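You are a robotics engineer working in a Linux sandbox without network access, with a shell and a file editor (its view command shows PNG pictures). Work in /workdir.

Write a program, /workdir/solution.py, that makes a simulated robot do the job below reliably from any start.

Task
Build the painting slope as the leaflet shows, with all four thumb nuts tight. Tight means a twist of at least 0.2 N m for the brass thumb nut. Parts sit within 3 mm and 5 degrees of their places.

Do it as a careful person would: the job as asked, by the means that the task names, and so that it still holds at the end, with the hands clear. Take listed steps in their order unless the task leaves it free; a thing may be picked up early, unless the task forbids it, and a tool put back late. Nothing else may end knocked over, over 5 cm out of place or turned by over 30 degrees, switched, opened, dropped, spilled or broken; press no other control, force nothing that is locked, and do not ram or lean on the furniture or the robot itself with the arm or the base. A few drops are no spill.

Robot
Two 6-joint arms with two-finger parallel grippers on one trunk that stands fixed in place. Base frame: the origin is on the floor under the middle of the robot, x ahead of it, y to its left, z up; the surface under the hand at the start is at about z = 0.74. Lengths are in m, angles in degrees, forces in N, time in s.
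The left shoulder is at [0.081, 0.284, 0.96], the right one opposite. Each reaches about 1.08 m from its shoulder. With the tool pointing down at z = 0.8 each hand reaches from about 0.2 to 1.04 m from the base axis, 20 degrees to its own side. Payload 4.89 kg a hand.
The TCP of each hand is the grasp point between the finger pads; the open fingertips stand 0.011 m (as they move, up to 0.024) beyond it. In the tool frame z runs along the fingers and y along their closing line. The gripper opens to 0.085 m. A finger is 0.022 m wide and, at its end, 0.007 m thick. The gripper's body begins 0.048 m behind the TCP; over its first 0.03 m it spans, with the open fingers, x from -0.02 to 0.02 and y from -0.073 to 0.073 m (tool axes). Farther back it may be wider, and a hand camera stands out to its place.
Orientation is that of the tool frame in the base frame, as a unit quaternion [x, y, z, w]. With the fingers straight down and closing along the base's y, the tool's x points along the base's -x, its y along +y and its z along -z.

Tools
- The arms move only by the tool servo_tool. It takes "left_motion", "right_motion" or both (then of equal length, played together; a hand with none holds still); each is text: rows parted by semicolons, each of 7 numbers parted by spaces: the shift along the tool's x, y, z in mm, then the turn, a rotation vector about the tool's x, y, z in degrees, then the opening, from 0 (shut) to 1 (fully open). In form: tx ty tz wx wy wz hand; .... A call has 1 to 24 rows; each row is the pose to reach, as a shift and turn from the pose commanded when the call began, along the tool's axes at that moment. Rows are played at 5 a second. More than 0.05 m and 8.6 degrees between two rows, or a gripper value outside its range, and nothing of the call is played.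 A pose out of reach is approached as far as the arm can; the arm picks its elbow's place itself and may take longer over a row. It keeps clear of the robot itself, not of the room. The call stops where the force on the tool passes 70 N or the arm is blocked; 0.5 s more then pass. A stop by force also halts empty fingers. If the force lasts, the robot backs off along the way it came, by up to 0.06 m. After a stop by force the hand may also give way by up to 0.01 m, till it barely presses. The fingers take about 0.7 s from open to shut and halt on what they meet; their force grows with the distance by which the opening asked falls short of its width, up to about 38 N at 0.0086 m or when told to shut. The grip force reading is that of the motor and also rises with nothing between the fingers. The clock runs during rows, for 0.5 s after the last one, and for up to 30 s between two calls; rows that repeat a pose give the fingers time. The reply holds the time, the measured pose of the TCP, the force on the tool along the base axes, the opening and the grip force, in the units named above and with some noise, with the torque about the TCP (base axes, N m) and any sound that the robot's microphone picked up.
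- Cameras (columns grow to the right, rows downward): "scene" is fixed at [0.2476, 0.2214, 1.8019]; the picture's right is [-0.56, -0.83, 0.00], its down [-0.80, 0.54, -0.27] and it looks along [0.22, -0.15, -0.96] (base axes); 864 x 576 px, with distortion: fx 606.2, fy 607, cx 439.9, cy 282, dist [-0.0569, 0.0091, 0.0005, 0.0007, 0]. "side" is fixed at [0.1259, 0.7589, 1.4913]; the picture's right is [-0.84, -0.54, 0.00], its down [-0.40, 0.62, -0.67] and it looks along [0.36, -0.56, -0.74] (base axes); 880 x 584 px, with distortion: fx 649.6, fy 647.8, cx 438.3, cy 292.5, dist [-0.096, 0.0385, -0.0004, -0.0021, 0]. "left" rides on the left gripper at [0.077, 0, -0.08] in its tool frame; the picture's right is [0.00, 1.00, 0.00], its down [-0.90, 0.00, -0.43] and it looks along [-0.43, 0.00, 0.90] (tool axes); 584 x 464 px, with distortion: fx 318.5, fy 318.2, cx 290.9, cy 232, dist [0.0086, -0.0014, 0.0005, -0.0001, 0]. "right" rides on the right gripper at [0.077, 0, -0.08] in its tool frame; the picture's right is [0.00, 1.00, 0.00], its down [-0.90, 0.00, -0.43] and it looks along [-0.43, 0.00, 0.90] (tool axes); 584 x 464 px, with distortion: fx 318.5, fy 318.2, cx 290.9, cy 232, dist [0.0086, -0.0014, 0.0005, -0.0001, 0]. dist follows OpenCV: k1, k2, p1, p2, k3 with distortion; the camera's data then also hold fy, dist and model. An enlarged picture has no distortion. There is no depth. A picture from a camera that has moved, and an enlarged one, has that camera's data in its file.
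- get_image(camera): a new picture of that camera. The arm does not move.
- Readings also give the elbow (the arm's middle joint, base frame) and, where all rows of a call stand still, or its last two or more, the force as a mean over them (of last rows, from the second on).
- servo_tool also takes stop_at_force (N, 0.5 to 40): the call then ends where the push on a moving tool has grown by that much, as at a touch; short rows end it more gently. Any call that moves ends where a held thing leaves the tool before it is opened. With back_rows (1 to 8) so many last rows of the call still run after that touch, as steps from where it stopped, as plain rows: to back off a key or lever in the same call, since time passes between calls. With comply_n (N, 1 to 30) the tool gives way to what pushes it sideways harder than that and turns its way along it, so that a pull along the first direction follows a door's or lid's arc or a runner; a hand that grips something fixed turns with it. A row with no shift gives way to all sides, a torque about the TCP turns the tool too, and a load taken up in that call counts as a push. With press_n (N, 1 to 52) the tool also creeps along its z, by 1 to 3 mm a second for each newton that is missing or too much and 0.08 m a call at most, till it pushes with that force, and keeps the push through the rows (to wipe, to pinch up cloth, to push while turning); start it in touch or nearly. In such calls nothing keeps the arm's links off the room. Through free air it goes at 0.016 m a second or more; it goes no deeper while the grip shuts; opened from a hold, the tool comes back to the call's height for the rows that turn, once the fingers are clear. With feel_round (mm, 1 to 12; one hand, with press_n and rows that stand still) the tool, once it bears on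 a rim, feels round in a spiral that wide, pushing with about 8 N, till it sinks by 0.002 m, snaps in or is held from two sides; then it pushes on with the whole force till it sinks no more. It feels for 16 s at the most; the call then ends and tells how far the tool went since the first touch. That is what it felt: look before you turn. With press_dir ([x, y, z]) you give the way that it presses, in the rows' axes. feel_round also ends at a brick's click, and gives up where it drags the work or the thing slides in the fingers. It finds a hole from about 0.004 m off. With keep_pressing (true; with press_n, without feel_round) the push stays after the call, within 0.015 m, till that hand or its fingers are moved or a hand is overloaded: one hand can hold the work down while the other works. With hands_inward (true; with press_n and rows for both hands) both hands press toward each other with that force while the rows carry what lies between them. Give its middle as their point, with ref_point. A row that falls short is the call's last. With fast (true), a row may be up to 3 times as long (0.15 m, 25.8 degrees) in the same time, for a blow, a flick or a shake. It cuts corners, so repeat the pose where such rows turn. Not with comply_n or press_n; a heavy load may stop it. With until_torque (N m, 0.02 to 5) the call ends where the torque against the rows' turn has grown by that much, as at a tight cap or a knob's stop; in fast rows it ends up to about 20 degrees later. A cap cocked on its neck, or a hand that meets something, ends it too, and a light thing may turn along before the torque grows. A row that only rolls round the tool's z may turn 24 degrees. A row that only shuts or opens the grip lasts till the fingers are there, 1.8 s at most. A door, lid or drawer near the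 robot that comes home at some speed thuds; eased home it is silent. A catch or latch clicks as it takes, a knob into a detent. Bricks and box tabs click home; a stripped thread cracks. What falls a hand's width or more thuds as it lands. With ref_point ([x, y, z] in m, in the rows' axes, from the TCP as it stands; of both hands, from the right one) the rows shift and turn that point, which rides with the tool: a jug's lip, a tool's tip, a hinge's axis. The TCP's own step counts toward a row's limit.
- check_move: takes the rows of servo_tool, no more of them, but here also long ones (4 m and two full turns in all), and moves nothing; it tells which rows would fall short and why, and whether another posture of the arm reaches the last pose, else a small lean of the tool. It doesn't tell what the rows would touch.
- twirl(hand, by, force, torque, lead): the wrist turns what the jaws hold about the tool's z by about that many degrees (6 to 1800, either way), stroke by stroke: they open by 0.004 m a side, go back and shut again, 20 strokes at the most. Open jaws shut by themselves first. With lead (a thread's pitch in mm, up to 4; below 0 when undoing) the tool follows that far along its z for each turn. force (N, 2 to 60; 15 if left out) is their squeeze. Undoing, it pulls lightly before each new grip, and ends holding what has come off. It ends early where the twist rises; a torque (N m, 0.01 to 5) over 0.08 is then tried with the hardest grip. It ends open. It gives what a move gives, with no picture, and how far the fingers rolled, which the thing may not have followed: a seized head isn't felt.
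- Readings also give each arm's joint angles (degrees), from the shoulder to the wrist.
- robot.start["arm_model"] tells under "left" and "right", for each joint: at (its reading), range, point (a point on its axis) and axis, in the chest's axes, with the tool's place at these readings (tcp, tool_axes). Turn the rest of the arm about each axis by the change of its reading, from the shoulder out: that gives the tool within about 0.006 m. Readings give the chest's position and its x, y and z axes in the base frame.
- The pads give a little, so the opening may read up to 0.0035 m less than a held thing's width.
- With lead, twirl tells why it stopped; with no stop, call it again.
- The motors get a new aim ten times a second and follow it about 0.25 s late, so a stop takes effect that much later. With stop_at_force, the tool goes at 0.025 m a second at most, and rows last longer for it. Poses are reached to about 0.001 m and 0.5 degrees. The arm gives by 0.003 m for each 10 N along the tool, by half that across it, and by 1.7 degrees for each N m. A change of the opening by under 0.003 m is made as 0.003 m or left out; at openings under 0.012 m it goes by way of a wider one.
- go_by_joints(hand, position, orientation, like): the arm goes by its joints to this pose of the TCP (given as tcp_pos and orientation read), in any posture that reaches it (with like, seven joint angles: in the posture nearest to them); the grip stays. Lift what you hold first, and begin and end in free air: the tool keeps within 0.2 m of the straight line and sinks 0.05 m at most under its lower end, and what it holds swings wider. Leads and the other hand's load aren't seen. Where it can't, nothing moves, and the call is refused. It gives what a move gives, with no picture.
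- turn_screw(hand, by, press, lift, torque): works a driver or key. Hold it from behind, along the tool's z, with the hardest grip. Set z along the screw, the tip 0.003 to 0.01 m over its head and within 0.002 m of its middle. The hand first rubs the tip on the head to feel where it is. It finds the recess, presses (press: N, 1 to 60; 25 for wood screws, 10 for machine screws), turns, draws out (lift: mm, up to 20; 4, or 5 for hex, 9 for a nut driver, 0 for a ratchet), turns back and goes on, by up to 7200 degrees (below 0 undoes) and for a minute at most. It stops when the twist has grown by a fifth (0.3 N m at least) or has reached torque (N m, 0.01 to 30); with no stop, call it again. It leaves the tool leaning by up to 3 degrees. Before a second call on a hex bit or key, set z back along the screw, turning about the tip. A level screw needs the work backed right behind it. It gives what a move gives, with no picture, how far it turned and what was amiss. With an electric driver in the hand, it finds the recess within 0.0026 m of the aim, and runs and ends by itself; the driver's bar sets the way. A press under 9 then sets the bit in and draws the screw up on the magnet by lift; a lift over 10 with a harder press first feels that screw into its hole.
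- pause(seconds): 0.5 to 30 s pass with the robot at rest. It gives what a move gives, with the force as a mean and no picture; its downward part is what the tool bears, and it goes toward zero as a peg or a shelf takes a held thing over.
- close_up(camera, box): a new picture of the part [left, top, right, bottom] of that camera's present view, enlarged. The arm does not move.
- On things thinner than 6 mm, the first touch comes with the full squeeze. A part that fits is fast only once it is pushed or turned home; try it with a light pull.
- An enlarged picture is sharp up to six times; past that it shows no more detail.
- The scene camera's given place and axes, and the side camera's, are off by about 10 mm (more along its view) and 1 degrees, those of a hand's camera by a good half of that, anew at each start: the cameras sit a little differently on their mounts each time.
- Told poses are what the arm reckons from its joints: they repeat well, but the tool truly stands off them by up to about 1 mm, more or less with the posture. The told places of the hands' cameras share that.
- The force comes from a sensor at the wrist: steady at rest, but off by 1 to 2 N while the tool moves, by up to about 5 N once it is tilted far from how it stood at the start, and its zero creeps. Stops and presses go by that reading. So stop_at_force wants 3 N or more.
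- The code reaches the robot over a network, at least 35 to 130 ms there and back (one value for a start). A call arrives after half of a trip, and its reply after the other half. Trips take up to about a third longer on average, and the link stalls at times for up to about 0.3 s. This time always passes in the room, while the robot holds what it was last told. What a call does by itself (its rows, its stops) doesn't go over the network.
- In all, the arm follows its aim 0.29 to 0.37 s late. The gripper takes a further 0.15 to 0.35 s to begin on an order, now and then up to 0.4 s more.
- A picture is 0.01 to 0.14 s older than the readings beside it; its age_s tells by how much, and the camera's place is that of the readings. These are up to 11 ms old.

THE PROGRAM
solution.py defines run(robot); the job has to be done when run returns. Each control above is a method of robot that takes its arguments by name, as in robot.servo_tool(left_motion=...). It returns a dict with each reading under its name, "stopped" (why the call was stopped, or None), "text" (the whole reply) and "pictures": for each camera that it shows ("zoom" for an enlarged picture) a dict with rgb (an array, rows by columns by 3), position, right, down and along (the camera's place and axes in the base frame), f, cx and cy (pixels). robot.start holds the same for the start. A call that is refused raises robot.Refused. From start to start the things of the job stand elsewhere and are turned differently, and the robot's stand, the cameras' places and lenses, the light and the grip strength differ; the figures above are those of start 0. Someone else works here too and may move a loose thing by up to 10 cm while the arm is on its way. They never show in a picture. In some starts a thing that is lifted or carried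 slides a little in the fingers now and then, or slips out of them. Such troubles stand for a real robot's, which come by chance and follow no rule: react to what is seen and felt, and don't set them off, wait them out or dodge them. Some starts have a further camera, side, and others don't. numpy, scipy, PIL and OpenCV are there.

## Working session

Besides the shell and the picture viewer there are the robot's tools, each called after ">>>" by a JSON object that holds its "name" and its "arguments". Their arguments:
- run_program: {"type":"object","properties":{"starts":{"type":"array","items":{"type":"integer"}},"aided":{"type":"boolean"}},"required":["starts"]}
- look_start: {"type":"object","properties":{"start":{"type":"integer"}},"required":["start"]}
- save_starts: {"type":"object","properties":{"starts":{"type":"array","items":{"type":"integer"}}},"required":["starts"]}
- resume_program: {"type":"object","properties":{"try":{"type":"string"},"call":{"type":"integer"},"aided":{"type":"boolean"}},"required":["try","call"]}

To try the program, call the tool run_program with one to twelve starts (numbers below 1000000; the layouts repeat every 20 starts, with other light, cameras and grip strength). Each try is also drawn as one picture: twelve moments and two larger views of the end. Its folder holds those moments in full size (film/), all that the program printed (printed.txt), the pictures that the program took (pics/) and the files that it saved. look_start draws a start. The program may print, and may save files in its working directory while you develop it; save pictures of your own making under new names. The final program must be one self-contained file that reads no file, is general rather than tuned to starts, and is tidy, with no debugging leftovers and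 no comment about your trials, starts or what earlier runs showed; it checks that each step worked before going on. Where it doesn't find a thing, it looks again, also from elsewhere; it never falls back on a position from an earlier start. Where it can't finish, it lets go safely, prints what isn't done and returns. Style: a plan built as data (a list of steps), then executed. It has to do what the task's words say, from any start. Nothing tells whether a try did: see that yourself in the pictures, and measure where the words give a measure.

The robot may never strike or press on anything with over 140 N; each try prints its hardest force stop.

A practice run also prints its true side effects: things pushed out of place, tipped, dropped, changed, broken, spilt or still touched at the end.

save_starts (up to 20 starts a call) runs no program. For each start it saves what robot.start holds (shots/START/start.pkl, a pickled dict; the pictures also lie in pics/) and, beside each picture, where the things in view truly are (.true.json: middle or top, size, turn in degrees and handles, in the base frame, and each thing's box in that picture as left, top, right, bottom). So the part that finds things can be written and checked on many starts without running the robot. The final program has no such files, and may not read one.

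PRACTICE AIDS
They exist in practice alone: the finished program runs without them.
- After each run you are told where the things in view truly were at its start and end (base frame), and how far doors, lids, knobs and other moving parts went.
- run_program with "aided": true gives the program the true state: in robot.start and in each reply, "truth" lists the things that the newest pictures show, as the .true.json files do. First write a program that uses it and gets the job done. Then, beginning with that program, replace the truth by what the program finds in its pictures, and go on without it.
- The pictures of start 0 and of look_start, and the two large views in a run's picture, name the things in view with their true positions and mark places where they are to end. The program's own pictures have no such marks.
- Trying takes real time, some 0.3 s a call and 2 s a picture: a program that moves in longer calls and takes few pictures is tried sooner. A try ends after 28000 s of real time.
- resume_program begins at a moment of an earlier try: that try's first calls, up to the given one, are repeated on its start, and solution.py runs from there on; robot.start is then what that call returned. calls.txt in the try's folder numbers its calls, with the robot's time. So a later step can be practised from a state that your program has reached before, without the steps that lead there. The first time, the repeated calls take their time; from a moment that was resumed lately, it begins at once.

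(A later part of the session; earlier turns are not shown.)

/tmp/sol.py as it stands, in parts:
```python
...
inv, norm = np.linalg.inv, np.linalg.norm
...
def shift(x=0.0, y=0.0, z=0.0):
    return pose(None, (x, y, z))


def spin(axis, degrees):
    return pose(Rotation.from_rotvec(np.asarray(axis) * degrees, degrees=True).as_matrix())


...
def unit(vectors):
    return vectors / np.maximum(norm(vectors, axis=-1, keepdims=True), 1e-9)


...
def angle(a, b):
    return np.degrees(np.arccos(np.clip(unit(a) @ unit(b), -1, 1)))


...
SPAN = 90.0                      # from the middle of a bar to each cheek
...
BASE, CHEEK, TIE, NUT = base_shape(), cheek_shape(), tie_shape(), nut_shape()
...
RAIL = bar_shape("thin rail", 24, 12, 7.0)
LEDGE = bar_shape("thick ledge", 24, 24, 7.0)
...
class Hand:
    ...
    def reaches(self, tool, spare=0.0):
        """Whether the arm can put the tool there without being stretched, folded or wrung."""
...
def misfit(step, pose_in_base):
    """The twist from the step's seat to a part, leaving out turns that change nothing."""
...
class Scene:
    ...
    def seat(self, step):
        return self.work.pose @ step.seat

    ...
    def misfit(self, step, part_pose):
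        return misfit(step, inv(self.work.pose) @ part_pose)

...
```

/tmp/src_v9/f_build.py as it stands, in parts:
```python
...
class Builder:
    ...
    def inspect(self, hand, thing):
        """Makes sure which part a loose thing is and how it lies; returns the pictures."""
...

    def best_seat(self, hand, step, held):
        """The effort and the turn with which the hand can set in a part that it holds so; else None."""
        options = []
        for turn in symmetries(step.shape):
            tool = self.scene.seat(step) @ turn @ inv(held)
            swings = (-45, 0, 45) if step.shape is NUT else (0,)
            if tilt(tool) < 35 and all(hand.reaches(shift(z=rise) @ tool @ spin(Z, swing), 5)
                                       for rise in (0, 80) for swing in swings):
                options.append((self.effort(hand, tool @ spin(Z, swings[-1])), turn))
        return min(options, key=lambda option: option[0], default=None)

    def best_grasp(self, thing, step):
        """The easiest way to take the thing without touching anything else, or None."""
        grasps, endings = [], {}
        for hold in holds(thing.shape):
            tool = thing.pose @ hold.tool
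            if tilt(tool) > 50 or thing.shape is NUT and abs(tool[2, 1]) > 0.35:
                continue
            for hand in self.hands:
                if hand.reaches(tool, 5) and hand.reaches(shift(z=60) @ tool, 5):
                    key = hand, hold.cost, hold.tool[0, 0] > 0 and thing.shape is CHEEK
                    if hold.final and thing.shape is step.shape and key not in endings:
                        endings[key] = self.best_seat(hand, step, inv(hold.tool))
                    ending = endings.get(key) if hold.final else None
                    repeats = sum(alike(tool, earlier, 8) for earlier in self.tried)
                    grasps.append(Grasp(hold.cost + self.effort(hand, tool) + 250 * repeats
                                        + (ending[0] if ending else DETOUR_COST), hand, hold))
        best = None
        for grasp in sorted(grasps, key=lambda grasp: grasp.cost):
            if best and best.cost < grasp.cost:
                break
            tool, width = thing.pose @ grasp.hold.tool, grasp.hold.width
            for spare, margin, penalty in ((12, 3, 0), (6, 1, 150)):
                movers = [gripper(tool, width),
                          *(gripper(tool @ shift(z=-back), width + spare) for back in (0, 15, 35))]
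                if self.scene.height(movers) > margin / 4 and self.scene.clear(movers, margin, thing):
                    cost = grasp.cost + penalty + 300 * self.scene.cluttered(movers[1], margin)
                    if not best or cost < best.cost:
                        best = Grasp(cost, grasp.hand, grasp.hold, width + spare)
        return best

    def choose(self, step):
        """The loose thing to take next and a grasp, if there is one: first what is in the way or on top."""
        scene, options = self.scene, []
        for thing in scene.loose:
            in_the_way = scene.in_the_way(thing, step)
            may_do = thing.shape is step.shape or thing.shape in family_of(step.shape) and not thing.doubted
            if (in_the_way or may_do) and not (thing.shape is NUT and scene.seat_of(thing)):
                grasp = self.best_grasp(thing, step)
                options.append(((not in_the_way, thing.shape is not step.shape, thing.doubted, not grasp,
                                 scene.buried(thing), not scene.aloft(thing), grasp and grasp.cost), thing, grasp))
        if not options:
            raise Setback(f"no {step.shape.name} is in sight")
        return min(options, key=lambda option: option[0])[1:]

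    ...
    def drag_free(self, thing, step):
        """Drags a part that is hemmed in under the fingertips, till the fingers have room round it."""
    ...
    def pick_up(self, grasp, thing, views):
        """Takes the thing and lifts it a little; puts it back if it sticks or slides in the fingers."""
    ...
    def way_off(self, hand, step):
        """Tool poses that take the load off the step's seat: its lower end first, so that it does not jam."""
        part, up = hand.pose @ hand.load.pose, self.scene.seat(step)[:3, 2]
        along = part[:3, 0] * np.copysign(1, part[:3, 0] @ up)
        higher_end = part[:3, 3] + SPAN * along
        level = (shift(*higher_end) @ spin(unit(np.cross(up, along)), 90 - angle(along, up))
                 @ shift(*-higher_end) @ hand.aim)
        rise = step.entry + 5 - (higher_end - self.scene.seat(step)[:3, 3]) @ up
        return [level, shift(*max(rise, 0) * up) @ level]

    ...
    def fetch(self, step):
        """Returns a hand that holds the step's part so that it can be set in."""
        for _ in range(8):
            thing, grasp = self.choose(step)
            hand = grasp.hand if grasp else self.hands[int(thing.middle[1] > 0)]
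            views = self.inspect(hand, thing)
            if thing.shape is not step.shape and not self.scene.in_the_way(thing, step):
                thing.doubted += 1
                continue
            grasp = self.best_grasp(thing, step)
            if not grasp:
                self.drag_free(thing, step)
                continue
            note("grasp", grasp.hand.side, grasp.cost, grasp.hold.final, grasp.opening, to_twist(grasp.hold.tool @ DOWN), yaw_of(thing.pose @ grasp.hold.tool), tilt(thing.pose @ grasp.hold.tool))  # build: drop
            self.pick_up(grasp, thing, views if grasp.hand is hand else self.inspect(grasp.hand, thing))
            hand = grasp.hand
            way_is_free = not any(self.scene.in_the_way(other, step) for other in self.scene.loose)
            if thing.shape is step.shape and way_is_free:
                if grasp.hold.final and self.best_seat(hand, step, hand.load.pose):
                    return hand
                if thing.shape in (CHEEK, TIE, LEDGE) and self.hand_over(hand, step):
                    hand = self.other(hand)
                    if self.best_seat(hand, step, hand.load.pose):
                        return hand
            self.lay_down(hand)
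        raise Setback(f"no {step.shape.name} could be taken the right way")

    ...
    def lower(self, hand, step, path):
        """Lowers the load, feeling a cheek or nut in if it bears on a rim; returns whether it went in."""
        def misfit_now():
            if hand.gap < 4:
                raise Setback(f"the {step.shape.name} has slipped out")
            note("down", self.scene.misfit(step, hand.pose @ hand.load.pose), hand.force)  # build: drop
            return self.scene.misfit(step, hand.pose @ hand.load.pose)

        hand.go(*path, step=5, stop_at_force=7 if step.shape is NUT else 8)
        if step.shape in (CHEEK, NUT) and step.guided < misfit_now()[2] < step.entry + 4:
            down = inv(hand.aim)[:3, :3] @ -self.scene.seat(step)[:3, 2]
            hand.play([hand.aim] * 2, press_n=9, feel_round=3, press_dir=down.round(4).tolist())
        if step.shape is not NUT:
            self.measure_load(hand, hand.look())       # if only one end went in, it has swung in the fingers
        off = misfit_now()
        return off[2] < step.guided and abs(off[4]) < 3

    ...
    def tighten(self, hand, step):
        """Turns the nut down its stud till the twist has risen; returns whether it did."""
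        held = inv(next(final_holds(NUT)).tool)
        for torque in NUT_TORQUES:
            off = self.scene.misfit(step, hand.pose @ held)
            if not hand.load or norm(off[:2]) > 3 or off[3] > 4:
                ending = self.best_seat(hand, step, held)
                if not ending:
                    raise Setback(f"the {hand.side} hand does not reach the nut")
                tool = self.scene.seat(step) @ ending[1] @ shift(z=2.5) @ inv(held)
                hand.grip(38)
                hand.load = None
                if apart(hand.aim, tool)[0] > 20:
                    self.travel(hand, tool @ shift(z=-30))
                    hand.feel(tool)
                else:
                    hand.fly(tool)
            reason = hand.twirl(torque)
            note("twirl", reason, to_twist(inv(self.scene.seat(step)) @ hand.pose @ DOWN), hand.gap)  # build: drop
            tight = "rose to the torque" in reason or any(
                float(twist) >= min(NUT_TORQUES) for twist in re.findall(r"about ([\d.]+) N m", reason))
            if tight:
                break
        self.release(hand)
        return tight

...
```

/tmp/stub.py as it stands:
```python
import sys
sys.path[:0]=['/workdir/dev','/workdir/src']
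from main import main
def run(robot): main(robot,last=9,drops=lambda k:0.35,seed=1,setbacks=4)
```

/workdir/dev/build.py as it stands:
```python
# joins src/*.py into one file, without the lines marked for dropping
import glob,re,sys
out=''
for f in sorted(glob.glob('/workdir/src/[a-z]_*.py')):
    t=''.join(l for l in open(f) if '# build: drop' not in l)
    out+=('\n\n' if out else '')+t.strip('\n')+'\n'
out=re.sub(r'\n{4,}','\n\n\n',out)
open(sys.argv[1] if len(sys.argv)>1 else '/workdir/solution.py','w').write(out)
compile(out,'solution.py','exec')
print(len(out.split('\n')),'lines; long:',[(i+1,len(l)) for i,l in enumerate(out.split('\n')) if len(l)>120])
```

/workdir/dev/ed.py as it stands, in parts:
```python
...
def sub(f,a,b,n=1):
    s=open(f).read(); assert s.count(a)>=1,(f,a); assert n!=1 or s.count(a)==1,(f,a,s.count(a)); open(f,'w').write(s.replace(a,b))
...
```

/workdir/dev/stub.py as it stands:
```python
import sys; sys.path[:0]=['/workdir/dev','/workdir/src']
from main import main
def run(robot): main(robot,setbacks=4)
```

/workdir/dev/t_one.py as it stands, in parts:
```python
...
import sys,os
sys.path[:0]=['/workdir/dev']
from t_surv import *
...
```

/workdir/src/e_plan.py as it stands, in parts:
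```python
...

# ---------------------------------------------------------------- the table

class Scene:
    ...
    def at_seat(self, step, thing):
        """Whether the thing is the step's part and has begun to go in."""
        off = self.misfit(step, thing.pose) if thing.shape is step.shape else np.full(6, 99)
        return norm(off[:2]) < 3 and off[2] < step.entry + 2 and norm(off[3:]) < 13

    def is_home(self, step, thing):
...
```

```bash
cd /workdir; python - <<'E'
import glob,re,numpy as np
np.set_printoptions(precision=2,suppress=True,linewidth=200)
D={}
for f in sorted(glob.glob('runs/02[4-9]*/out.txt')+glob.glob('runs/03*/out.txt')):
    step=None; last=None
    for l in open(f):
        m=re.match(r'== \d+ (\D+)',l)
        if m: step=m.group(1).replace(' call','').strip()
        num=lambda l:[float(x) for x in re.findall(r'-?\d+\.?\d*(?:e-?\d+)?',l)]
        if l.startswith('down'): last=num(l)
        if l.startswith('seated') and last:
            D.setdefault(step,[]).append((last[2],last[4],last[2]+90*np.radians(abs(last[4])),num(l)[4],f[5:17])); last=None
for k,vs in D.items():
    vs.sort(key=lambda v:-v[2]); print(k,len(vs),'median high %.2f'%np.median([v[2] for v in vs]))
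    for v in vs[:6]: print('    ',np.array(v[:4]),v[4])
E
```

```text
thumb nut 56 median high 6.54
     [7.93 0.   7.93 1.35] 034_start407
     [7.81 0.   7.81 0.66] 034_start408
     [7.67 0.   7.67 1.88] 034_start407
     [7.64 0.   7.64 0.87] 030_start335
     [7.57 0.   7.57 1.37] 034_start408
     [7.49 0.   7.49 1.07] 034_start404
cheek 42 median high 0.32
     [ 0.91 -0.15  1.15  0.33] 030_start329
     [-0.18  0.8   1.08  0.26] 028_start307
     [ 0.36 -0.32  0.86  0.09] 028_start300
     [-0.7   0.97  0.82  0.22] 030_start333
     [ 0.52 -0.19  0.82  0.36] 034_start408
     [0.39 0.22 0.74 0.17] 030_start327
tie bar 21 median high 0.47
     [4.24 2.73 8.53 0.14] 030_start327
     [-0.72 -1.7   1.95  0.46] 028_start218
     [-0.73  1.51  1.64  0.27] 030_start335
     [ 0.65 -0.48  1.4   0.37] 034_start404
     [ 0.92  0.28  1.36 -0.06] 028_start317
     [ 0.46 -0.31  0.95  0.38] 028_start300
slat 105 median high 4.45
     [5.48 0.57 6.38 0.35] 028_start316
     [ 5.19  0.39  5.8  -0.13] 030_start338
     [ 4.8   0.49  5.57 -0.16] 030_start329
     [4.82 0.3  5.29 0.14] 028_start313
     [ 3.07 -1.39  5.25  0.14] 028_start300
     [ 4.97 -0.1   5.13  0.52] 030_start321
thin rail 20 median high -0.12
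     [10.07  0.09 10.21 11.92] 030_start335
     [ 9.66  0.08  9.79 -0.11] 028_start317
     [ 2.93  2.09  6.21 -0.42] 028_start307
     [ 4.76  0.76  5.95 -0.23] 028_start306
     [-0.27  0.56  0.61 -0.43] 028_start313
     [-0.75 -0.59  0.18 -0.18] 034_start404
thick ledge 19 median high 0.76
     [24.6  -0.11 24.77  0.5 ] 030_start326
     [23.61 -0.24 23.99 24.45] 030_start338
     [22.89 -0.33 23.41 24.33] 028_start317
     [17.45  1.37 19.6   0.16] 030_start327
     [ 2.39 -0.05  2.47  1.41] 030_start335
     [0.87 0.8  2.13 1.15] 028_start312
```

```bash
cd /workdir; cat > /tmp/e.py <<'E'
import sys; sys.path[:0]=['/workdir/dev']
from ed import *
sub(F,'''    def best_seat(self, hand, step, held):''','''    def best_seat(self, hand, step, held, spare=5):''')
sub(F,'''all(hand.reaches(shift(z=rise) @ tool @ spin(Z, swing), 5)''','''all(hand.reaches(shift(z=rise) @ tool @ spin(Z, swing), spare)''')
sub(F,'''ending = self.best_seat(hand, step, held)
''','''ending = self.best_seat(hand, step, held, -10)
''')
sub(F,'''    def best_grasp(self, thing, step):
        """The easiest way to take the thing without touching anything else, or None."""''','''    def best_grasp(self, thing, step, only=None):
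        """The easiest way to take the thing without touching anything else, or None."""''')
sub(F,'''            for hand in self.hands:
                if hand.reaches(tool, 5) and hand.reaches(shift(z=60) @ tool, 5):''','''            for hand in [only] if only else self.hands:
                if hand.reaches(tool, 5) and hand.reaches(shift(z=60) @ tool, 5):''')
sub(F,'''            grasp = self.best_grasp(thing, step)
            if not grasp:
                self.drag_free(thing, step)
                continue
''','''            grasp = self.best_grasp(thing, step, only=hand)
            if not grasp:
                if not self.best_grasp(thing, step):
                    self.drag_free(thing, step)
                continue
''')
sub(F,'''            self.pick_up(grasp, thing, views if grasp.hand is hand else self.inspect(grasp.hand, thing))
            hand = grasp.hand
''','''            self.pick_up(grasp, thing, views)
''')
sub(F,'''        return off[2] < step.guided and abs(off[4]) < 3''','''        return off[2] < step.guided and higher_end(off) < step.guided + 1.2 and abs(off[4]) < 3''')
sub(E,'''        off = self.misfit(step, thing.pose)
        highest, clamped = off[2] + SPAN * np.radians(abs(off[4])), step.shape in (RAIL, LEDGE, NUT)
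        return (norm(off[:2]) < 2 and highest < (2.6 if clamped else 1.8)''','''        off, clamped = self.misfit(step, thing.pose), step.shape in (RAIL, LEDGE, NUT)
        return (norm(off[:2]) < 2 and higher_end(off) < (2.6 if clamped else 1.8)''')
sub(E,'''# ---------------------------------------------------------------- the table''','''def higher_end(off):
    """How far the higher end of a part with this misfit is above its seat."""
    return off[2] + SPAN * np.radians(abs(off[4]))


# ---------------------------------------------------------------- the table''')
sub(F,'''        higher_end = part[:3, 3] + SPAN * along
        level = (shift(*higher_end) @ spin(unit(np.cross(up, along)), 90 - angle(along, up))
                 @ shift(*-higher_end) @ hand.aim)
        rise = step.entry + 5 - (higher_end - self.scene.seat(step)[:3, 3]) @ up''','''        pivot = part[:3, 3] + SPAN * along
        level = shift(*pivot) @ spin(unit(np.cross(up, along)), 90 - angle(along, up)) @ shift(*-pivot) @ hand.aim
        rise = step.entry + 5 - (pivot - self.scene.seat(step)[:3, 3]) @ up''')
E
python /tmp/e.py; sed -n 288,303p src/f_build.py
cat > dev/pics_at.py <<'E'
# montage of the pictures of a self-contained run between two robot times
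import glob,sys,os
r='/workdir/runs/'+sys.argv[1]; t0,t1=map(float,sys.argv[2:4])
fs=sorted((f for f in glob.glob(r+'/pics/*.png') if '/000_' not in f),key=lambda f:int(f.split('/')[-1].split('_')[0]))
gi=[c for c in (l.split() for l in open(r+'/calls.txt')) if c[3]=='get_image']
sel=[(c[0],c[1],f) for c,f in zip(gi,fs) if t0<float(c[1])<t1]
print([(a,b,f.split('/')[-1]) for a,b,f in sel])
os.system('python /workdir/dev/mont.py /tmp/m.png 4 0.6 '+' '.join(f for _,_,f in sel[:16]))
E
grep -n pause runs/033_start404/calls.txt runs/033_start403/calls.txt runs/033_start401/calls.txt
```

```text
    def pick_up(self, grasp, thing, views):
        """Takes the thing and lifts it a little; puts it back if it sticks or slides in the fingers."""
        hand = grasp.hand
        self.take(grasp, thing, views)
        self.scene.loose.remove(thing)
        gripped, held, step = hand.aim, hand.load.pose, self.scene.seat_of(thing)
        path = self.way_off(hand, step) if step else self.way_out(hand)
        if (hand.go(*path, stop_at_force=4.5) or not self.measure_load(hand, hand.look())
                or apart(held, hand.load.pose)[0] > 8):
            if hand.gap > 4:
                hand.go(gripped, stop_at_force=6)
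            self.release(hand)
            raise Setback(f"the {thing.shape.name} did not come up")

    def way_out(self, hand):
        """Tool poses that lift the load a little; one that lies partly under something is drawn out first."""
runs/033_start404/calls.txt:1:1 1.1 s pause
runs/033_start404/calls.txt:2:2 2.2 s pause
runs/033_start404/calls.txt:220:220 494.6 s pause
runs/033_start404/calls.txt:221:221 495.7 s pause
runs/033_start404/calls.txt:500:500 1692.1 s pause
runs/033_start404/calls.txt:501:501 1693.2 s pause
runs/033_start404/calls.txt:535:535 1762.9 s pause
runs/033_start404/calls.txt:536:536 1764.1 s pause
runs/033_start403/calls.txt:1:1 1.1 s pause
runs/033_start403/calls.txt:2:2 2.1 s pause
runs/033_start403/calls.txt:144:144 306.1 s pause
runs/033_start403/calls.txt:145:145 307.1 s pause
runs/033_start403/calls.txt:295:295 617.4 s pause
runs/033_start403/calls.txt:296:296 618.4 s pause
runs/033_start403/calls.txt:542:542 1781.4 s pause
runs/033_start403/calls.txt:543:543 1782.4 s pause
runs/033_start403/calls.txt:578:578 1856.4 s pause
runs/033_start403/calls.txt:579:579 1857.5 s pause
runs/033_start401/calls.txt:1:1 1.1 s pause
runs/033_start401/calls.txt:2:2 2.2 s pause
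runs/033_start401/calls.txt:216:216 487.7 s pause
runs/033_start401/calls.txt:217:217 488.9 s pause
runs/033_start401/calls.txt:268:268 601.6 s pause
runs/033_start401/calls.txt:269:269 602.8 s pause
runs/033_start401/calls.txt:344:344 783.4 s pause
runs/033_start401/calls.txt:345:345 784.5 s pause
runs/033_start401/calls.txt:577:577 1948.8 s pause
runs/033_start401/calls.txt:578:578 1949.9 s pause
runs/033_start401/calls.txt:613:613 2029.0 s pause
runs/033_start401/calls.txt:614:614 2030.1 s pause
```

```bash
cd /workdir; python dev/pics_at.py 033_start404 465 530; sed -n 208,224p runs/033_start404/calls.txt | tr '\n' ';'
```

```text
[('204', '465.1', '237_left.png'), ('206', '467.7', '239_left.png'), ('208', '472.8', '241_left.png'), ('210', '475.3', '243_left.png'), ('213', '482.8', '247_left.png'), ('225', '505.1', '260_left.png'), ('227', '508.0', '262_left.png'), ('229', '511.1', '264_left.png'), ('231', '513.8', '266_left.png'), ('234', '522.6', '269_right.png'), ('236', '525.5', '271_right.png'), ('238', '528.6', '273_right.png')]
208 472.8 s get_image;209 475.2 s servo_tool;210 475.3 s get_image;211 478.4 s servo_tool;212 482.7 s servo_tool;213 482.8 s get_image;214 484.6 s servo_tool;215 486.6 s servo_tool;216 488.1 s servo_tool;217 489.8 s servo_tool;218 491.1 s servo_tool;219 493.4 s servo_tool;220 494.6 s pause;221 495.7 s pause;222 497.3 s servo_tool;223 500.9 s servo_tool;224 505.0 s servo_tool;
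```

View /tmp/m.png

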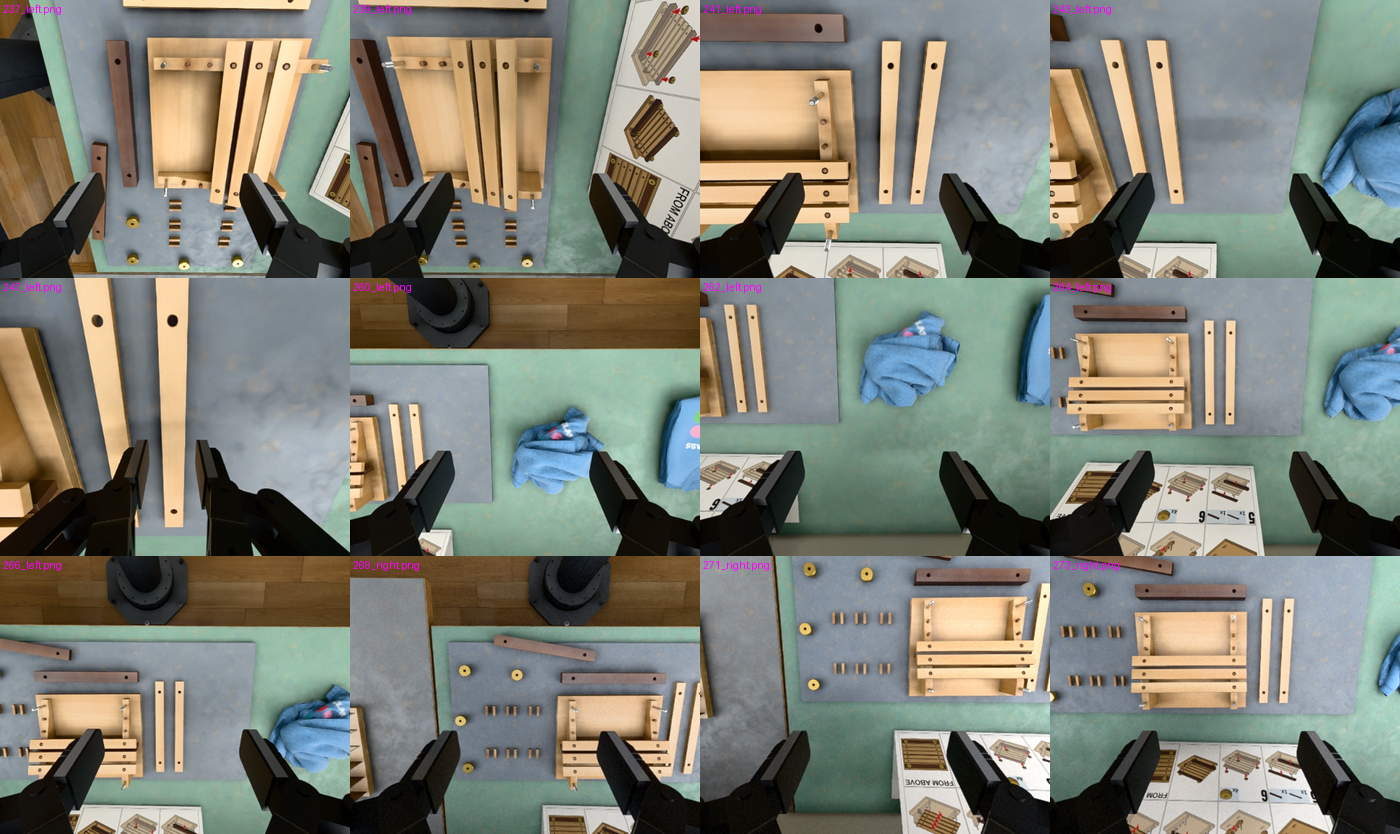

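```bash
cd /workdir; cp -r src /tmp/src_v10; python dev/build.py /tmp/sol.py; python /tmp/unused.py; cp dev/stub.py solution.py; echo "# v10" >> solution.py
```

```text
1992 lines; long: []
def run
undefined set()
```

>>> {"name": "run_program", "arguments": {"starts": [410,411,412,413,414,415,416,417,418,419]}}

```text
start 410: the program ran to its end; ended at 1584 s after 483 calls; force stops 0; side effects: none; picture: runs/035_start410/film.png
truly, at the start (base frame, m): slope base middle [0.72, 0.084, 0.758], turned 93.0 degrees; sloping cheek middle [0.7, -0.07, 0.793], turned -90.0 degrees; sloping cheek middle [0.7, -0.125, 0.793], turned -90.0 degrees; notched tie bar middle [0.7, -0.175, 0.761], turned 0.0 degrees; beech slat middle [0.564, 0.255, 0.753], turned 1.0 degrees; beech slat middle [0.69, 0.317, 0.753], turned 0.0 degrees; beech slat middle [0.69, 0.366, 0.753], turned 0.0 degrees; beech slat middle [0.69, 0.415, 0.753], turned 0.0 degrees; beech slat middle [0.743, 0.479, 0.753], turned 164.0 degrees; thick ledge middle [0.565, 0.105, 0.761], turned -90.0 degrees; thin rail middle [0.512, 0.105, 0.755], turned -90.0 degrees; brass thumb nut middle [0.55, -0.23, 0.756], turned 90.0 degrees; brass thumb nut middle [0.569, -0.136, 0.756], turned -133.0 degrees; brass thumb nut middle [0.652, -0.255, 0.756], turned -122.0 degrees; brass thumb nut middle [0.509, -0.087, 0.756], turned -69.0 degrees; grey drawing board middle [0.66, 0.11, 0.748], turned -90.0 degrees
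truly, at the end (base frame, m): slope base middle [0.718, 0.083, 0.758], turned 93.0 degrees; sloping cheek middle [0.714, 0.173, 0.8], turned -87.0 degrees; sloping cheek middle [0.723, -0.007, 0.8], turned -87.0 degrees; notched tie bar middle [0.731, 0.083, 0.789], turned 93.0 degrees; beech slat middle [0.664, 0.08, 0.791], turned -87.0 degrees; beech slat middle [0.743, 0.084, 0.812], turned -87.0 degrees; beech slat middle [0.717, 0.083, 0.805], turned -87.0 degrees; beech slat middle [0.769, 0.085, 0.819], turned -87.0 degrees; beech slat middle [0.69, 0.082, 0.798], turned 93.0 degrees; thick ledge middle [0.636, 0.079, 0.795], turned -87.0 degrees; thin rail middle [0.8, 0.087, 0.825], turned -87.0 degrees; brass thumb nut middle [0.641, -0.011, 0.814], turned 119.0 degrees; brass thumb nut middle [0.805, -0.003, 0.838], turned -105.0 degrees; brass thumb nut middle [0.796, 0.177, 0.838], turned -99.0 degrees; brass thumb nut middle [0.632, 0.169, 0.814], turned -43.0 degrees; clear pane middle [0.655, -0.545, 0.777], turned -90.0 degrees

start 411: the program ran to its end; ended at 1879 s after 595 calls; force stops 0; side effects: none; picture: runs/035_start411/film.png
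truly, at the start (base frame, m): slope base middle [0.715, 0.105, 0.758], turned -90.0 degrees; sloping cheek middle [0.7, -0.07, 0.793], turned -90.0 degrees; sloping cheek middle [0.7, -0.125, 0.793], turned -90.0 degrees; notched tie bar middle [0.743, -0.176, 0.761], turned 0.0 degrees; beech slat middle [0.724, 0.267, 0.753], turned -6.0 degrees; beech slat middle [0.607, 0.314, 0.753], turned 179.0 degrees; beech slat middle [0.803, 0.365, 0.753], turned -3.0 degrees; beech slat middle [0.69, 0.415, 0.753], turned 0.0 degrees; beech slat middle [0.756, 0.493, 0.753], turned -173.0 degrees; thick ledge middle [0.565, 0.105, 0.761], turned -90.0 degrees; thin rail middle [0.512, 0.105, 0.755], turned -90.0 degrees; brass thumb nut middle [0.55, -0.23, 0.756], turned 90.0 degrees; brass thumb nut middle [0.795, -0.28, 0.749], turned -60.0 degrees; brass thumb nut middle [0.682, -0.219, 0.756], turned -172.0 degrees; brass thumb nut middle [0.51, -0.042, 0.756], turned -20.0 degrees; grey drawing board middle [0.66, 0.11, 0.748], turned -90.0 degrees
truly, at the end (base frame, m): slope base middle [0.712, 0.104, 0.758], turned -90.0 degrees; sloping cheek middle [0.711, 0.194, 0.8], turned -90.0 degrees; sloping cheek middle [0.712, 0.014, 0.8], turned -90.0 degrees; notched tie bar middle [0.725, 0.104, 0.789], turned 90.0 degrees; beech slat middle [0.658, 0.103, 0.791], turned -90.0 degrees; beech slat middle [0.684, 0.103, 0.798], turned 90.0 degrees; beech slat middle [0.736, 0.104, 0.812], turned -90.0 degrees; beech slat middle [0.763, 0.104, 0.819], turned -90.0 degrees; beech slat middle [0.71, 0.104, 0.805], turned 90.0 degrees; thick ledge middle [0.629, 0.103, 0.795], turned -90.0 degrees; thin rail middle [0.793, 0.104, 0.825], turned -90.0 degrees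; brass thumb nut middle [0.63, 0.013, 0.814], turned 116.0 degrees; brass thumb nut middle [0.793, 0.194, 0.838], turned -22.0 degrees; brass thumb nut middle [0.794, 0.014, 0.838], turned -146.0 degrees; brass thumb nut middle [0.629, 0.193, 0.814], turned 6.0 degrees; clear pane middle [0.655, -0.545, 0.777], turned -90.0 degrees

start 412: the program ran to its end; ended at 1515 s after 682 calls; force stops 0; side effects: none; picture: runs/035_start412/film.png
truly, at the start (base frame, m): slope base middle [0.649, 0.025, 0.757], turned -5.0 degrees; sloping cheek middle [0.599, -0.175, 0.793], turned -89.0 degrees; sloping cheek middle [0.6, -0.23, 0.793], turned -89.0 degrees; notched tie bar middle [0.601, -0.28, 0.761], turned 1.0 degrees; beech slat middle [0.586, 0.162, 0.753], turned 1.0 degrees; beech slat middle [0.586, 0.211, 0.753], turned 1.0 degrees; beech slat middle [0.585, 0.26, 0.753], turned 1.0 degrees; beech slat middle [0.585, 0.309, 0.753], turned 1.0 degrees; beech slat middle [0.584, 0.358, 0.753], turned 1.0 degrees; thick ledge middle [0.463, -0.002, 0.761], turned -89.0 degrees; thin rail middle [0.41, -0.002, 0.755], turned -89.0 degrees; brass thumb nut middle [0.451, -0.337, 0.756], turned 91.0 degrees; brass thumb nut middle [0.656, -0.336, 0.756], turned 95.0 degrees; brass thumb nut middle [0.581, -0.336, 0.756], turned 91.0 degrees; brass thumb nut middle [0.389, -0.302, 0.756], turned -13.0 degrees; grey drawing board middle [0.558, 0.004, 0.748], turned -89.0 degrees
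truly, at the end (base frame, m): slope base middle [0.649, 0.025, 0.757], turned -5.0 degrees; sloping cheek middle [0.739, 0.018, 0.798], turned -4.0 degrees; sloping cheek middle [0.56, 0.032, 0.8], turned -5.0 degrees; notched tie bar middle [0.65, 0.038, 0.788], turned -5.0 degrees; beech slat middle [0.645, -0.029, 0.79], turned -5.0 degrees; beech slat middle [0.652, 0.049, 0.811], turned -5.0 degrees; beech slat middle [0.654, 0.076, 0.818], turned -4.0 degrees; beech slat middle [0.647, -0.003, 0.797], turned -5.0 degrees; beech slat middle [0.649, 0.023, 0.804], turned -5.0 degrees; thick ledge middle [0.463, -0.002, 0.761], turned -89.0 degrees; thin rail middle [0.165, 0.092, 0.052], turned 122.0 degrees; brass thumb nut middle [0.451, -0.337, 0.756], turned 91.0 degrees; brass thumb nut middle [0.656, -0.336, 0.756], turned 95.0 degrees; brass thumb nut middle [0.581, -0.336, 0.756], turned 91.0 degrees; brass thumb nut middle [0.389, -0.302, 0.756], turned -13.0 degrees; clear pane middle [0.555, -0.645, 0.777], turned -90.0 degrees

start 413: the program ran to its end; ended at 2053 s after 638 calls; force stops 0; side effects: none; picture: runs/035_start413/film.png
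truly, at the start (base frame, m): slope base middle [0.659, -0.057, 0.758], turned 20.0 degrees; sloping cheek middle [0.6, -0.22, 0.793], turned -90.0 degrees; sloping cheek middle [0.6, -0.275, 0.793], turned -90.0 degrees; notched tie bar middle [0.6, -0.325, 0.761], turned 0.0 degrees; beech slat middle [0.59, 0.118, 0.753], turned 0.0 degrees; beech slat middle [0.664, 0.36, 0.744], turned -178.0 degrees; beech slat middle [0.498, 0.2, 0.753], turned -5.0 degrees; beech slat middle [0.59, 0.265, 0.753], turned 0.0 degrees; beech slat middle [0.59, 0.314, 0.753], turned 0.0 degrees; thick ledge middle [0.465, -0.045, 0.761], turned -90.0 degrees; thin rail middle [0.412, -0.045, 0.755], turned -90.0 degrees; brass thumb nut middle [0.45, -0.38, 0.756], turned 90.0 degrees; brass thumb nut middle [0.678, -0.429, 0.749], turned 19.0 degrees; brass thumb nut middle [0.568, -0.394, 0.756], turned -62.0 degrees; brass thumb nut middle [0.694, -0.37, 0.756], turned 69.0 degrees; clear pane middle [0.597, -0.695, 0.777], turned -90.0 degrees
truly, at the end (base frame, m): slope base middle [0.658, -0.059, 0.758], turned 21.0 degrees; sloping cheek middle [0.574, -0.09, 0.8], turned -159.0 degrees; sloping cheek middle [0.742, -0.027, 0.8], turned -159.0 degrees; notched tie bar middle [0.663, -0.071, 0.789], turned 21.0 degrees; beech slat middle [0.649, -0.032, 0.798], turned 21.0 degrees; beech slat middle [0.64, -0.008, 0.791], turned -159.0 degrees; beech slat middle [0.676, -0.106, 0.819], turned 21.0 degrees; beech slat middle [0.658, -0.057, 0.805], turned 21.0 degrees; beech slat middle [0.667, -0.082, 0.812], turned 21.0 degrees; thick ledge middle [0.629, 0.019, 0.795], turned 21.0 degrees; thin rail middle [0.687, -0.135, 0.825], turned -159.0 degrees; brass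 thumb nut middle [0.545, -0.014, 0.814], turned 140.0 degrees; brass thumb nut middle [0.771, -0.104, 0.838], turned 112.0 degrees; brass thumb nut middle [0.714, 0.05, 0.814], turned -29.0 degrees; brass thumb nut middle [0.603, -0.167, 0.838], turned 98.0 degrees; clear pane middle [0.555, -0.695, 0.777], turned -90.0 degrees

start 414: the program ran to its end; ended at 351 s after 185 calls; force stops 0; side effects: none; picture: runs/035_start414/film.png
truly, at the start (base frame, m): slope base middle [0.66, 0.1, 0.758], turned -90.0 degrees; sloping cheek middle [0.646, -0.075, 0.793], turned -90.0 degrees; sloping cheek middle [0.646, -0.13, 0.793], turned -90.0 degrees; notched tie bar middle [0.647, -0.18, 0.761], turned 0.0 degrees; beech slat middle [0.634, 0.263, 0.753], turned 0.0 degrees; beech slat middle [0.633, 0.312, 0.753], turned 0.0 degrees; beech slat middle [0.633, 0.361, 0.753], turned 0.0 degrees; beech slat middle [0.633, 0.41, 0.753], turned 0.0 degrees; beech slat middle [0.633, 0.459, 0.753], turned 0.0 degrees; thick ledge middle [0.51, 0.099, 0.761], turned -90.0 degrees; thin rail middle [0.457, 0.098, 0.755], turned -90.0 degrees; brass thumb nut middle [0.497, -0.236, 0.756], turned 90.0 degrees; brass thumb nut middle [0.484, -0.107, 0.756], turned 80.0 degrees; brass thumb nut middle [0.615, -0.23, 0.756], turned -114.0 degrees; brass thumb nut middle [0.692, -0.253, 0.756], turned 148.0 degrees; grey drawing board middle [0.605, 0.104, 0.748], turned -90.0 degrees
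truly, at the end (base frame, m): slope base middle [0.66, 0.1, 0.758], turned -90.0 degrees; sloping cheek middle [0.646, -0.075, 0.793], turned -90.0 degrees; sloping cheek middle [0.646, -0.13, 0.793], turned -90.0 degrees; notched tie bar middle [0.647, -0.18, 0.761], turned 0.0 degrees; beech slat middle [0.634, 0.263, 0.753], turned 0.0 degrees; beech slat middle [0.633, 0.312, 0.753], turned 0.0 degrees; beech slat middle [0.633, 0.361, 0.753], turned 0.0 degrees; beech slat middle [0.633, 0.41, 0.753], turned 0.0 degrees; beech slat middle [0.633, 0.459, 0.753], turned 0.0 degrees; thick ledge middle [0.51, 0.099, 0.761], turned -90.0 degrees; thin rail middle [0.457, 0.098, 0.755], turned -90.0 degrees; brass thumb nut middle [0.497, -0.236, 0.756], turned 90.0 degrees; brass thumb nut middle [0.484, -0.107, 0.756], turned 80.0 degrees; brass thumb nut middle [0.615, -0.23, 0.756], turned -114.0 degrees; brass thumb nut middle [0.692, -0.253, 0.756], turned 148.0 degrees; clear pane middle [0.605, -0.545, 0.777], turned -90.0 degrees

start 415: the program ran to its end; ended at 1926 s after 513 calls; force stops 0; side effects: none; picture: runs/035_start415/film.png
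truly, at the start (base frame, m): slope base middle [0.621, 0.057, 0.758], turned -90.0 degrees; sloping cheek middle [0.607, -0.118, 0.793], turned -90.0 degrees; sloping cheek middle [0.607, -0.173, 0.793], turned -90.0 degrees; notched tie bar middle [0.372, -0.331, 0.745], turned 95.0 degrees; beech slat middle [0.595, 0.22, 0.753], turned 0.0 degrees; beech slat middle [0.594, 0.269, 0.753], turned 0.0 degrees; beech slat middle [0.594, 0.318, 0.753], turned 0.0 degrees; beech slat middle [0.594, 0.367, 0.753], turned 0.0 degrees; beech slat middle [0.594, 0.416, 0.753], turned 0.0 degrees; thick ledge middle [0.471, 0.056, 0.761], turned -90.0 degrees; thin rail middle [0.418, 0.056, 0.755], turned -90.0 degrees; brass thumb nut middle [0.458, -0.279, 0.756], turned 90.0 degrees; brass thumb nut middle [0.522, -0.253, 0.756], turned 136.0 degrees; brass thumb nut middle [0.588, -0.278, 0.756], turned 90.0 degrees; brass thumb nut middle [0.63, -0.212, 0.756], turned -163.0 degrees; grey drawing board middle [0.566, 0.062, 0.748], turned -90.0 degrees
truly, at the end (base frame, m): slope base middle [0.623, 0.053, 0.758], turned -92.0 degrees; sloping cheek middle [0.625, 0.143, 0.8], turned -91.0 degrees; sloping cheek middle [0.62, -0.036, 0.8], turned -92.0 degrees; notched tie bar middle [0.636, 0.053, 0.789], turned -91.0 degrees; beech slat middle [0.568, 0.055, 0.791], turned -91.0 degrees; beech slat middle [0.595, 0.054, 0.798], turned -91.0 degrees; beech slat middle [0.621, 0.054, 0.805], turned -91.0 degrees; beech slat middle [0.647, 0.053, 0.812], turned -91.0 degrees; beech slat middle [0.673, 0.052, 0.819], turned -91.0 degrees; thick ledge middle [0.541, 0.056, 0.795], turned -91.0 degrees; thin rail middle [0.704, 0.051, 0.825], turned -91.0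 degrees; brass thumb nut middle [0.538, -0.034, 0.814], turned 114.0 degrees; brass thumb nut middle [0.543, 0.146, 0.814], turned 164.0 degrees; brass thumb nut middle [0.702, -0.038, 0.838], turned 115.0 degrees; brass thumb nut middle [0.707, 0.141, 0.838], turned -140.0 degrees; clear pane middle [0.555, -0.595, 0.777], turned -90.0 degrees

start 416: the program ran to its end; ended at 1878 s after 557 calls; force stops 0; side effects: none; picture: runs/035_start416/film.png
truly, at the start (base frame, m): slope base middle [0.749, 0.138, 0.757], turned -82.0 degrees; sloping cheek middle [0.65, -0.02, 0.793], turned -90.0 degrees; sloping cheek middle [0.65, -0.075, 0.793], turned -90.0 degrees; notched tie bar middle [0.591, -0.105, 0.761], turned -178.0 degrees; beech slat middle [0.64, 0.318, 0.753], turned 0.0 degrees; beech slat middle [0.64, 0.367, 0.753], turned 0.0 degrees; beech slat middle [0.64, 0.416, 0.753], turned 0.0 degrees; beech slat middle [0.64, 0.465, 0.753], turned 0.0 degrees; beech slat middle [0.66, 0.546, 0.752], turned -167.0 degrees; thick ledge middle [0.515, 0.155, 0.761], turned -90.0 degrees; thin rail middle [0.462, 0.155, 0.755], turned -90.0 degrees; brass thumb nut middle [0.5, -0.18, 0.756], turned 90.0 degrees; brass thumb nut middle [0.683, -0.197, 0.756], turned -119.0 degrees; brass thumb nut middle [0.62, -0.161, 0.756], turned 99.0 degrees; brass thumb nut middle [0.784, -0.203, 0.756], turned 132.0 degrees; grey drawing board middle [0.61, 0.16, 0.748], turned -90.0 degrees
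truly, at the end (base frame, m): slope base middle [0.751, 0.138, 0.757], turned -83.0 degrees; sloping cheek middle [0.74, 0.227, 0.799], turned -83.0 degrees; sloping cheek middle [0.764, 0.049, 0.799], turned -83.0 degrees; notched tie bar middle [0.765, 0.14, 0.787], turned 97.0 degrees; beech slat middle [0.724, 0.134, 0.798], turned -83.0 degrees; beech slat middle [0.698, 0.131, 0.791], turned 97.0 degrees; beech slat middle [0.803, 0.145, 0.817], turned -83.0 degrees; beech slat middle [0.777, 0.141, 0.811], turned -83.0 degrees; beech slat middle [0.75, 0.138, 0.804], turned 97.0 degrees; thick ledge middle [0.671, 0.128, 0.795], turned -83.0 degrees; thin rail middle [0.834, 0.149, 0.822], turned -83.0 degrees; brass thumb nut middle [0.683, 0.039, 0.814], turned 108.0 degrees; brass thumb nut middle [0.846, 0.06, 0.835], turned -93.0 degrees; brass thumb nut middle [0.659, 0.217, 0.814], turned 120.0 degrees; brass thumb nut middle [0.822, 0.238, 0.836], turned 138.0 degrees; blue painting shirt middle [0.644, 0.701, 0.77], its own corners (two of the hem, then the upper outer ends) [[0.722, 0.68, 0.742], [0.656, 0.729, 0.744], [0.657, 0.786, 0.741], [0.699, 0.611, 0.741]], the middle of its top edge [0.546, 0.725, 0.749], 18% lying open

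start 417: the program ran to its end; ended at 1678 s after 476 calls; force stops 0; side effects: none; picture: runs/035_start417/film.png
truly, at the start (base frame, m): slope base middle [0.731, 0.036, 0.757], turned 1.0 degrees; sloping cheek middle [0.647, -0.115, 0.793], turned -88.0 degrees; sloping cheek middle [0.648, -0.17, 0.793], turned -88.0 degrees; notched tie bar middle [0.65, -0.22, 0.761], turned 2.0 degrees; beech slat middle [0.627, 0.223, 0.753], turned 2.0 degrees; beech slat middle [0.545, 0.275, 0.753], turned 1.0 degrees; beech slat middle [0.624, 0.321, 0.753], turned 2.0 degrees; beech slat middle [0.639, 0.366, 0.753], turned 6.0 degrees; beech slat middle [0.577, 0.418, 0.753], turned 0.0 degrees; thick ledge middle [0.507, 0.056, 0.761], turned -88.0 degrees; thin rail middle [0.454, 0.055, 0.755], turned -88.0 degrees; brass thumb nut middle [0.501, -0.279, 0.756], turned 92.0 degrees; brass thumb nut middle [0.439, -0.186, 0.756], turned 101.0 degrees; brass thumb nut middle [0.631, -0.275, 0.756], turned 92.0 degrees; brass thumb nut middle [0.48, -0.16, 0.756], turned -81.0 degrees; clear pane middle [0.689, -0.595, 0.777], turned -90.0 degrees
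truly, at the end (base frame, m): slope base middle [0.73, 0.036, 0.757], turned 0.0 degrees; sloping cheek middle [0.641, 0.037, 0.8], turned 180.0 degrees; sloping cheek middle [0.821, 0.036, 0.798], turned 180.0 degrees; notched tie bar middle [0.731, 0.023, 0.788], turned 0.0 degrees; beech slat middle [0.731, 0.09, 0.79], turned 0.0 degrees; beech slat middle [0.731, -0.015, 0.818], turned 0.0 degrees; beech slat middle [0.731, 0.038, 0.804], turned 0.0 degrees; beech slat middle [0.731, 0.064, 0.797], turned 0.0 degrees; beech slat middle [0.731, 0.012, 0.811], turned 0.0 degrees; thick ledge middle [0.731, 0.118, 0.794], turned 0.0 degrees; thin rail middle [0.731, -0.046, 0.824], turned 0.0 degrees; brass thumb nut middle [0.641, -0.045, 0.838], turned 119.0 degrees; brass thumb nut middle [0.642, 0.119, 0.814], turned 125.0 degrees; brass thumb nut middle [0.821, -0.046, 0.836], turned 118.0 degrees; brass thumb nut middle [0.821, 0.118, 0.811], turned -57.0 degrees; clear pane middle [0.605, -0.595, 0.777], turned -90.0 degrees

start 418: the program ran to its end; ended at 1821 s after 548 calls; force stops 0; side effects: none; picture: runs/035_start418/film.png
truly, at the start (base frame, m): slope base middle [0.665, -0.045, 0.758], turned -90.0 degrees; sloping cheek middle [0.65, -0.22, 0.793], turned -90.0 degrees; sloping cheek middle [0.65, -0.275, 0.793], turned -90.0 degrees; notched tie bar middle [0.65, -0.325, 0.761], turned 0.0 degrees; beech slat middle [0.64, 0.118, 0.753], turned 0.0 degrees; beech slat middle [0.64, 0.167, 0.753], turned 0.0 degrees; beech slat middle [0.64, 0.216, 0.753], turned 0.0 degrees; beech slat middle [0.64, 0.265, 0.753], turned 0.0 degrees; beech slat middle [0.579, 0.33, 0.753], turned -166.0 degrees; thick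 ledge middle [0.515, -0.045, 0.761], turned -90.0 degrees; thin rail middle [0.455, 0.031, 0.755], turned 99.0 degrees; brass thumb nut middle [0.5, -0.38, 0.756], turned 90.0 degrees; brass thumb nut middle [0.425, -0.236, 0.75], turned -83.0 degrees; brass thumb nut middle [0.63, -0.38, 0.756], turned 90.0 degrees; brass thumb nut middle [0.647, -0.43, 0.753], turned 174.0 degrees; clear pane middle [0.647, -0.695, 0.777], turned -90.0 degrees
truly, at the end (base frame, m): slope base middle [0.664, -0.045, 0.758], turned -90.0 degrees; sloping cheek middle [0.665, -0.135, 0.8], turned -90.0 degrees; sloping cheek middle [0.664, 0.044, 0.8], turned -90.0 degrees; notched tie bar middle [0.678, -0.045, 0.789], turned 90.0 degrees; beech slat middle [0.61, -0.046, 0.791], turned -90.0 degrees; beech slat middle [0.636, -0.045, 0.798], turned -90.0 degrees; beech slat middle [0.663, -0.045, 0.805], turned -90.0 degrees; beech slat middle [0.689, -0.045, 0.812], turned -90.0 degrees; beech slat middle [0.715, -0.045, 0.819], turned 90.0 degrees; thick ledge middle [0.582, -0.046, 0.795], turned -90.0 degrees; thin rail middle [0.746, -0.045, 0.825], turned 90.0 degrees; brass thumb nut middle [0.583, -0.136, 0.814], turned 123.0 degrees; brass thumb nut middle [0.747, -0.135, 0.838], turned -87.0 degrees; brass thumb nut middle [0.582, 0.044, 0.814], turned 123.0 degrees; brass thumb nut middle [0.746, 0.045, 0.838], turned 36.0 degrees; clear pane middle [0.605, -0.695, 0.777], turned -90.0 degrees

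start 419: the program ran to its end; ended at 2027 s after 671 calls; force stops 0; side effects: none; picture: runs/035_start419/film.png
truly, at the start (base frame, m): slope base middle [0.721, 0.098, 0.758], turned 77.0 degrees; sloping cheek middle [0.658, -0.063, 0.793], turned -90.0 degrees; sloping cheek middle [0.658, -0.118, 0.793], turned -90.0 degrees; notched tie bar middle [0.659, -0.168, 0.761], turned 0.0 degrees; beech slat middle [0.645, 0.275, 0.753], turned 0.0 degrees; beech slat middle [0.645, 0.324, 0.753], turned 0.0 degrees; beech slat middle [0.644, 0.373, 0.753], turned 0.0 degrees; beech slat middle [0.644, 0.422, 0.753], turned 0.0 degrees; beech slat middle [0.644, 0.471, 0.753], turned 0.0 degrees; thick ledge middle [0.521, 0.111, 0.761], turned -90.0 degrees; thin rail middle [0.463, 0.187, 0.755], turned -79.0 degrees; brass thumb nut middle [0.509, -0.224, 0.756], turned 90.0 degrees; brass thumb nut middle [0.69, -0.225, 0.756], turned -4.0 degrees; brass thumb nut middle [0.62, -0.261, 0.756], turned -143.0 degrees; brass thumb nut middle [0.775, -0.21, 0.756], turned 127.0 degrees; grey drawing board middle [0.616, 0.117, 0.748], turned -90.0 degrees
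truly, at the end (base frame, m): slope base middle [0.723, 0.096, 0.758], turned 77.0 degrees; sloping cheek middle [0.743, 0.184, 0.8], turned -103.0 degrees; sloping cheek middle [0.703, 0.008, 0.8], turned -103.0 degrees; notched tie bar middle [0.736, 0.093, 0.789], turned 77.0 degrees; beech slat middle [0.67, 0.108, 0.791], turned 77.0 degrees; beech slat middle [0.747, 0.09, 0.812], turned 77.0 degrees; beech slat middle [0.721, 0.096, 0.805], turned 77.0 degrees; beech slat middle [0.772, 0.084, 0.819], turned 77.0 degrees; beech slat middle [0.696, 0.102, 0.798], turned 77.0 degrees; thick ledge middle [0.643, 0.114, 0.795], turned 77.0 degrees; thin rail middle [0.802, 0.077, 0.825], turned 77.0 degrees; brass thumb nut middle [0.623, 0.027, 0.814], turned 115.0 degrees; brass thumb nut middle [0.783, -0.01, 0.838], turned 19.0 degrees; brass thumb nut middle [0.663, 0.202, 0.814], turned -123.0 degrees; brass thumb nut middle [0.823, 0.165, 0.838], turned 136.0 degrees; clear pane middle [0.605, -0.545, 0.777], turned -90.0 degrees
```

```bash
cd /workdir; cp /tmp/solution_033.py solution.py; for d in runs/035_start*; do echo "## $d"; grep -v "in place" $d/out.txt | grep -E "^(cheek|tie|slat|thin|thick|thumb|last|UNDONE|Trace)" | cut -c1-130; done
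```

```text
## runs/035_start410
UNDONE []
## runs/035_start411
thumb nut 2: the nut is no longer where it was seen
thumb nut 4: the left arm was stopped: stopped in row 2 (left hand): the held thing left the tool; the commanded pose is now the m
UNDONE []
## runs/035_start412
slat 1: the slat is no longer where it was seen
slat 3: the left arm was stopped: stopped in row 1 (left hand): the held thing left the tool; the commanded pose is now the measur
slat 4: the left arm was stopped: stopped in row 4 (left hand): the held thing left the tool; the commanded pose is now the measur
thin rail: the left arm was stopped: stopped in row 18 (left hand): the held thing left the tool; the commanded pose is now the me
thin rail: the thin rail is not where it was seen
thin rail: the thin rail is not where it was seen
thin rail: the thin rail is not where it was seen
thin rail: no thin rail is in sight
UNDONE ['thin rail']
## runs/035_start413
slat 3: the fingers missed the slat
thick ledge: the thick ledge did not come up
thumb nut 1: the right arm was stopped: stopped in row 4 (right hand): the held thing left the tool; the commanded pose is now the
UNDONE []
## runs/035_start414
cheek 1: the right arm has no free way
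cheek 1: the pictures of the base do not agree
cheek 1: the right arm has no free way
cheek 1: the pictures of the base do not agree
cheek 1: the right arm has no free way
UNDONE ['cheek 1']
## runs/035_start415
UNDONE []
## runs/035_start416
slat 1: the slat is no longer where it was seen
UNDONE []
## runs/035_start417
UNDONE []
## runs/035_start418
thick ledge: the right arm was stopped: stopped in row 4 (right hand): the held thing left the tool; the commanded pose is now the
UNDONE []
## runs/035_start419
thumb nut 2: the right arm was stopped: stopped in row 3 (right hand): the held thing left the tool; the commanded pose is now the
thumb nut 4: the right arm was stopped: stopped in row 7 (right hand): the held thing left the tool; the commanded pose is now the
thumb nut 4: the nut did not come up
UNDONE []
```

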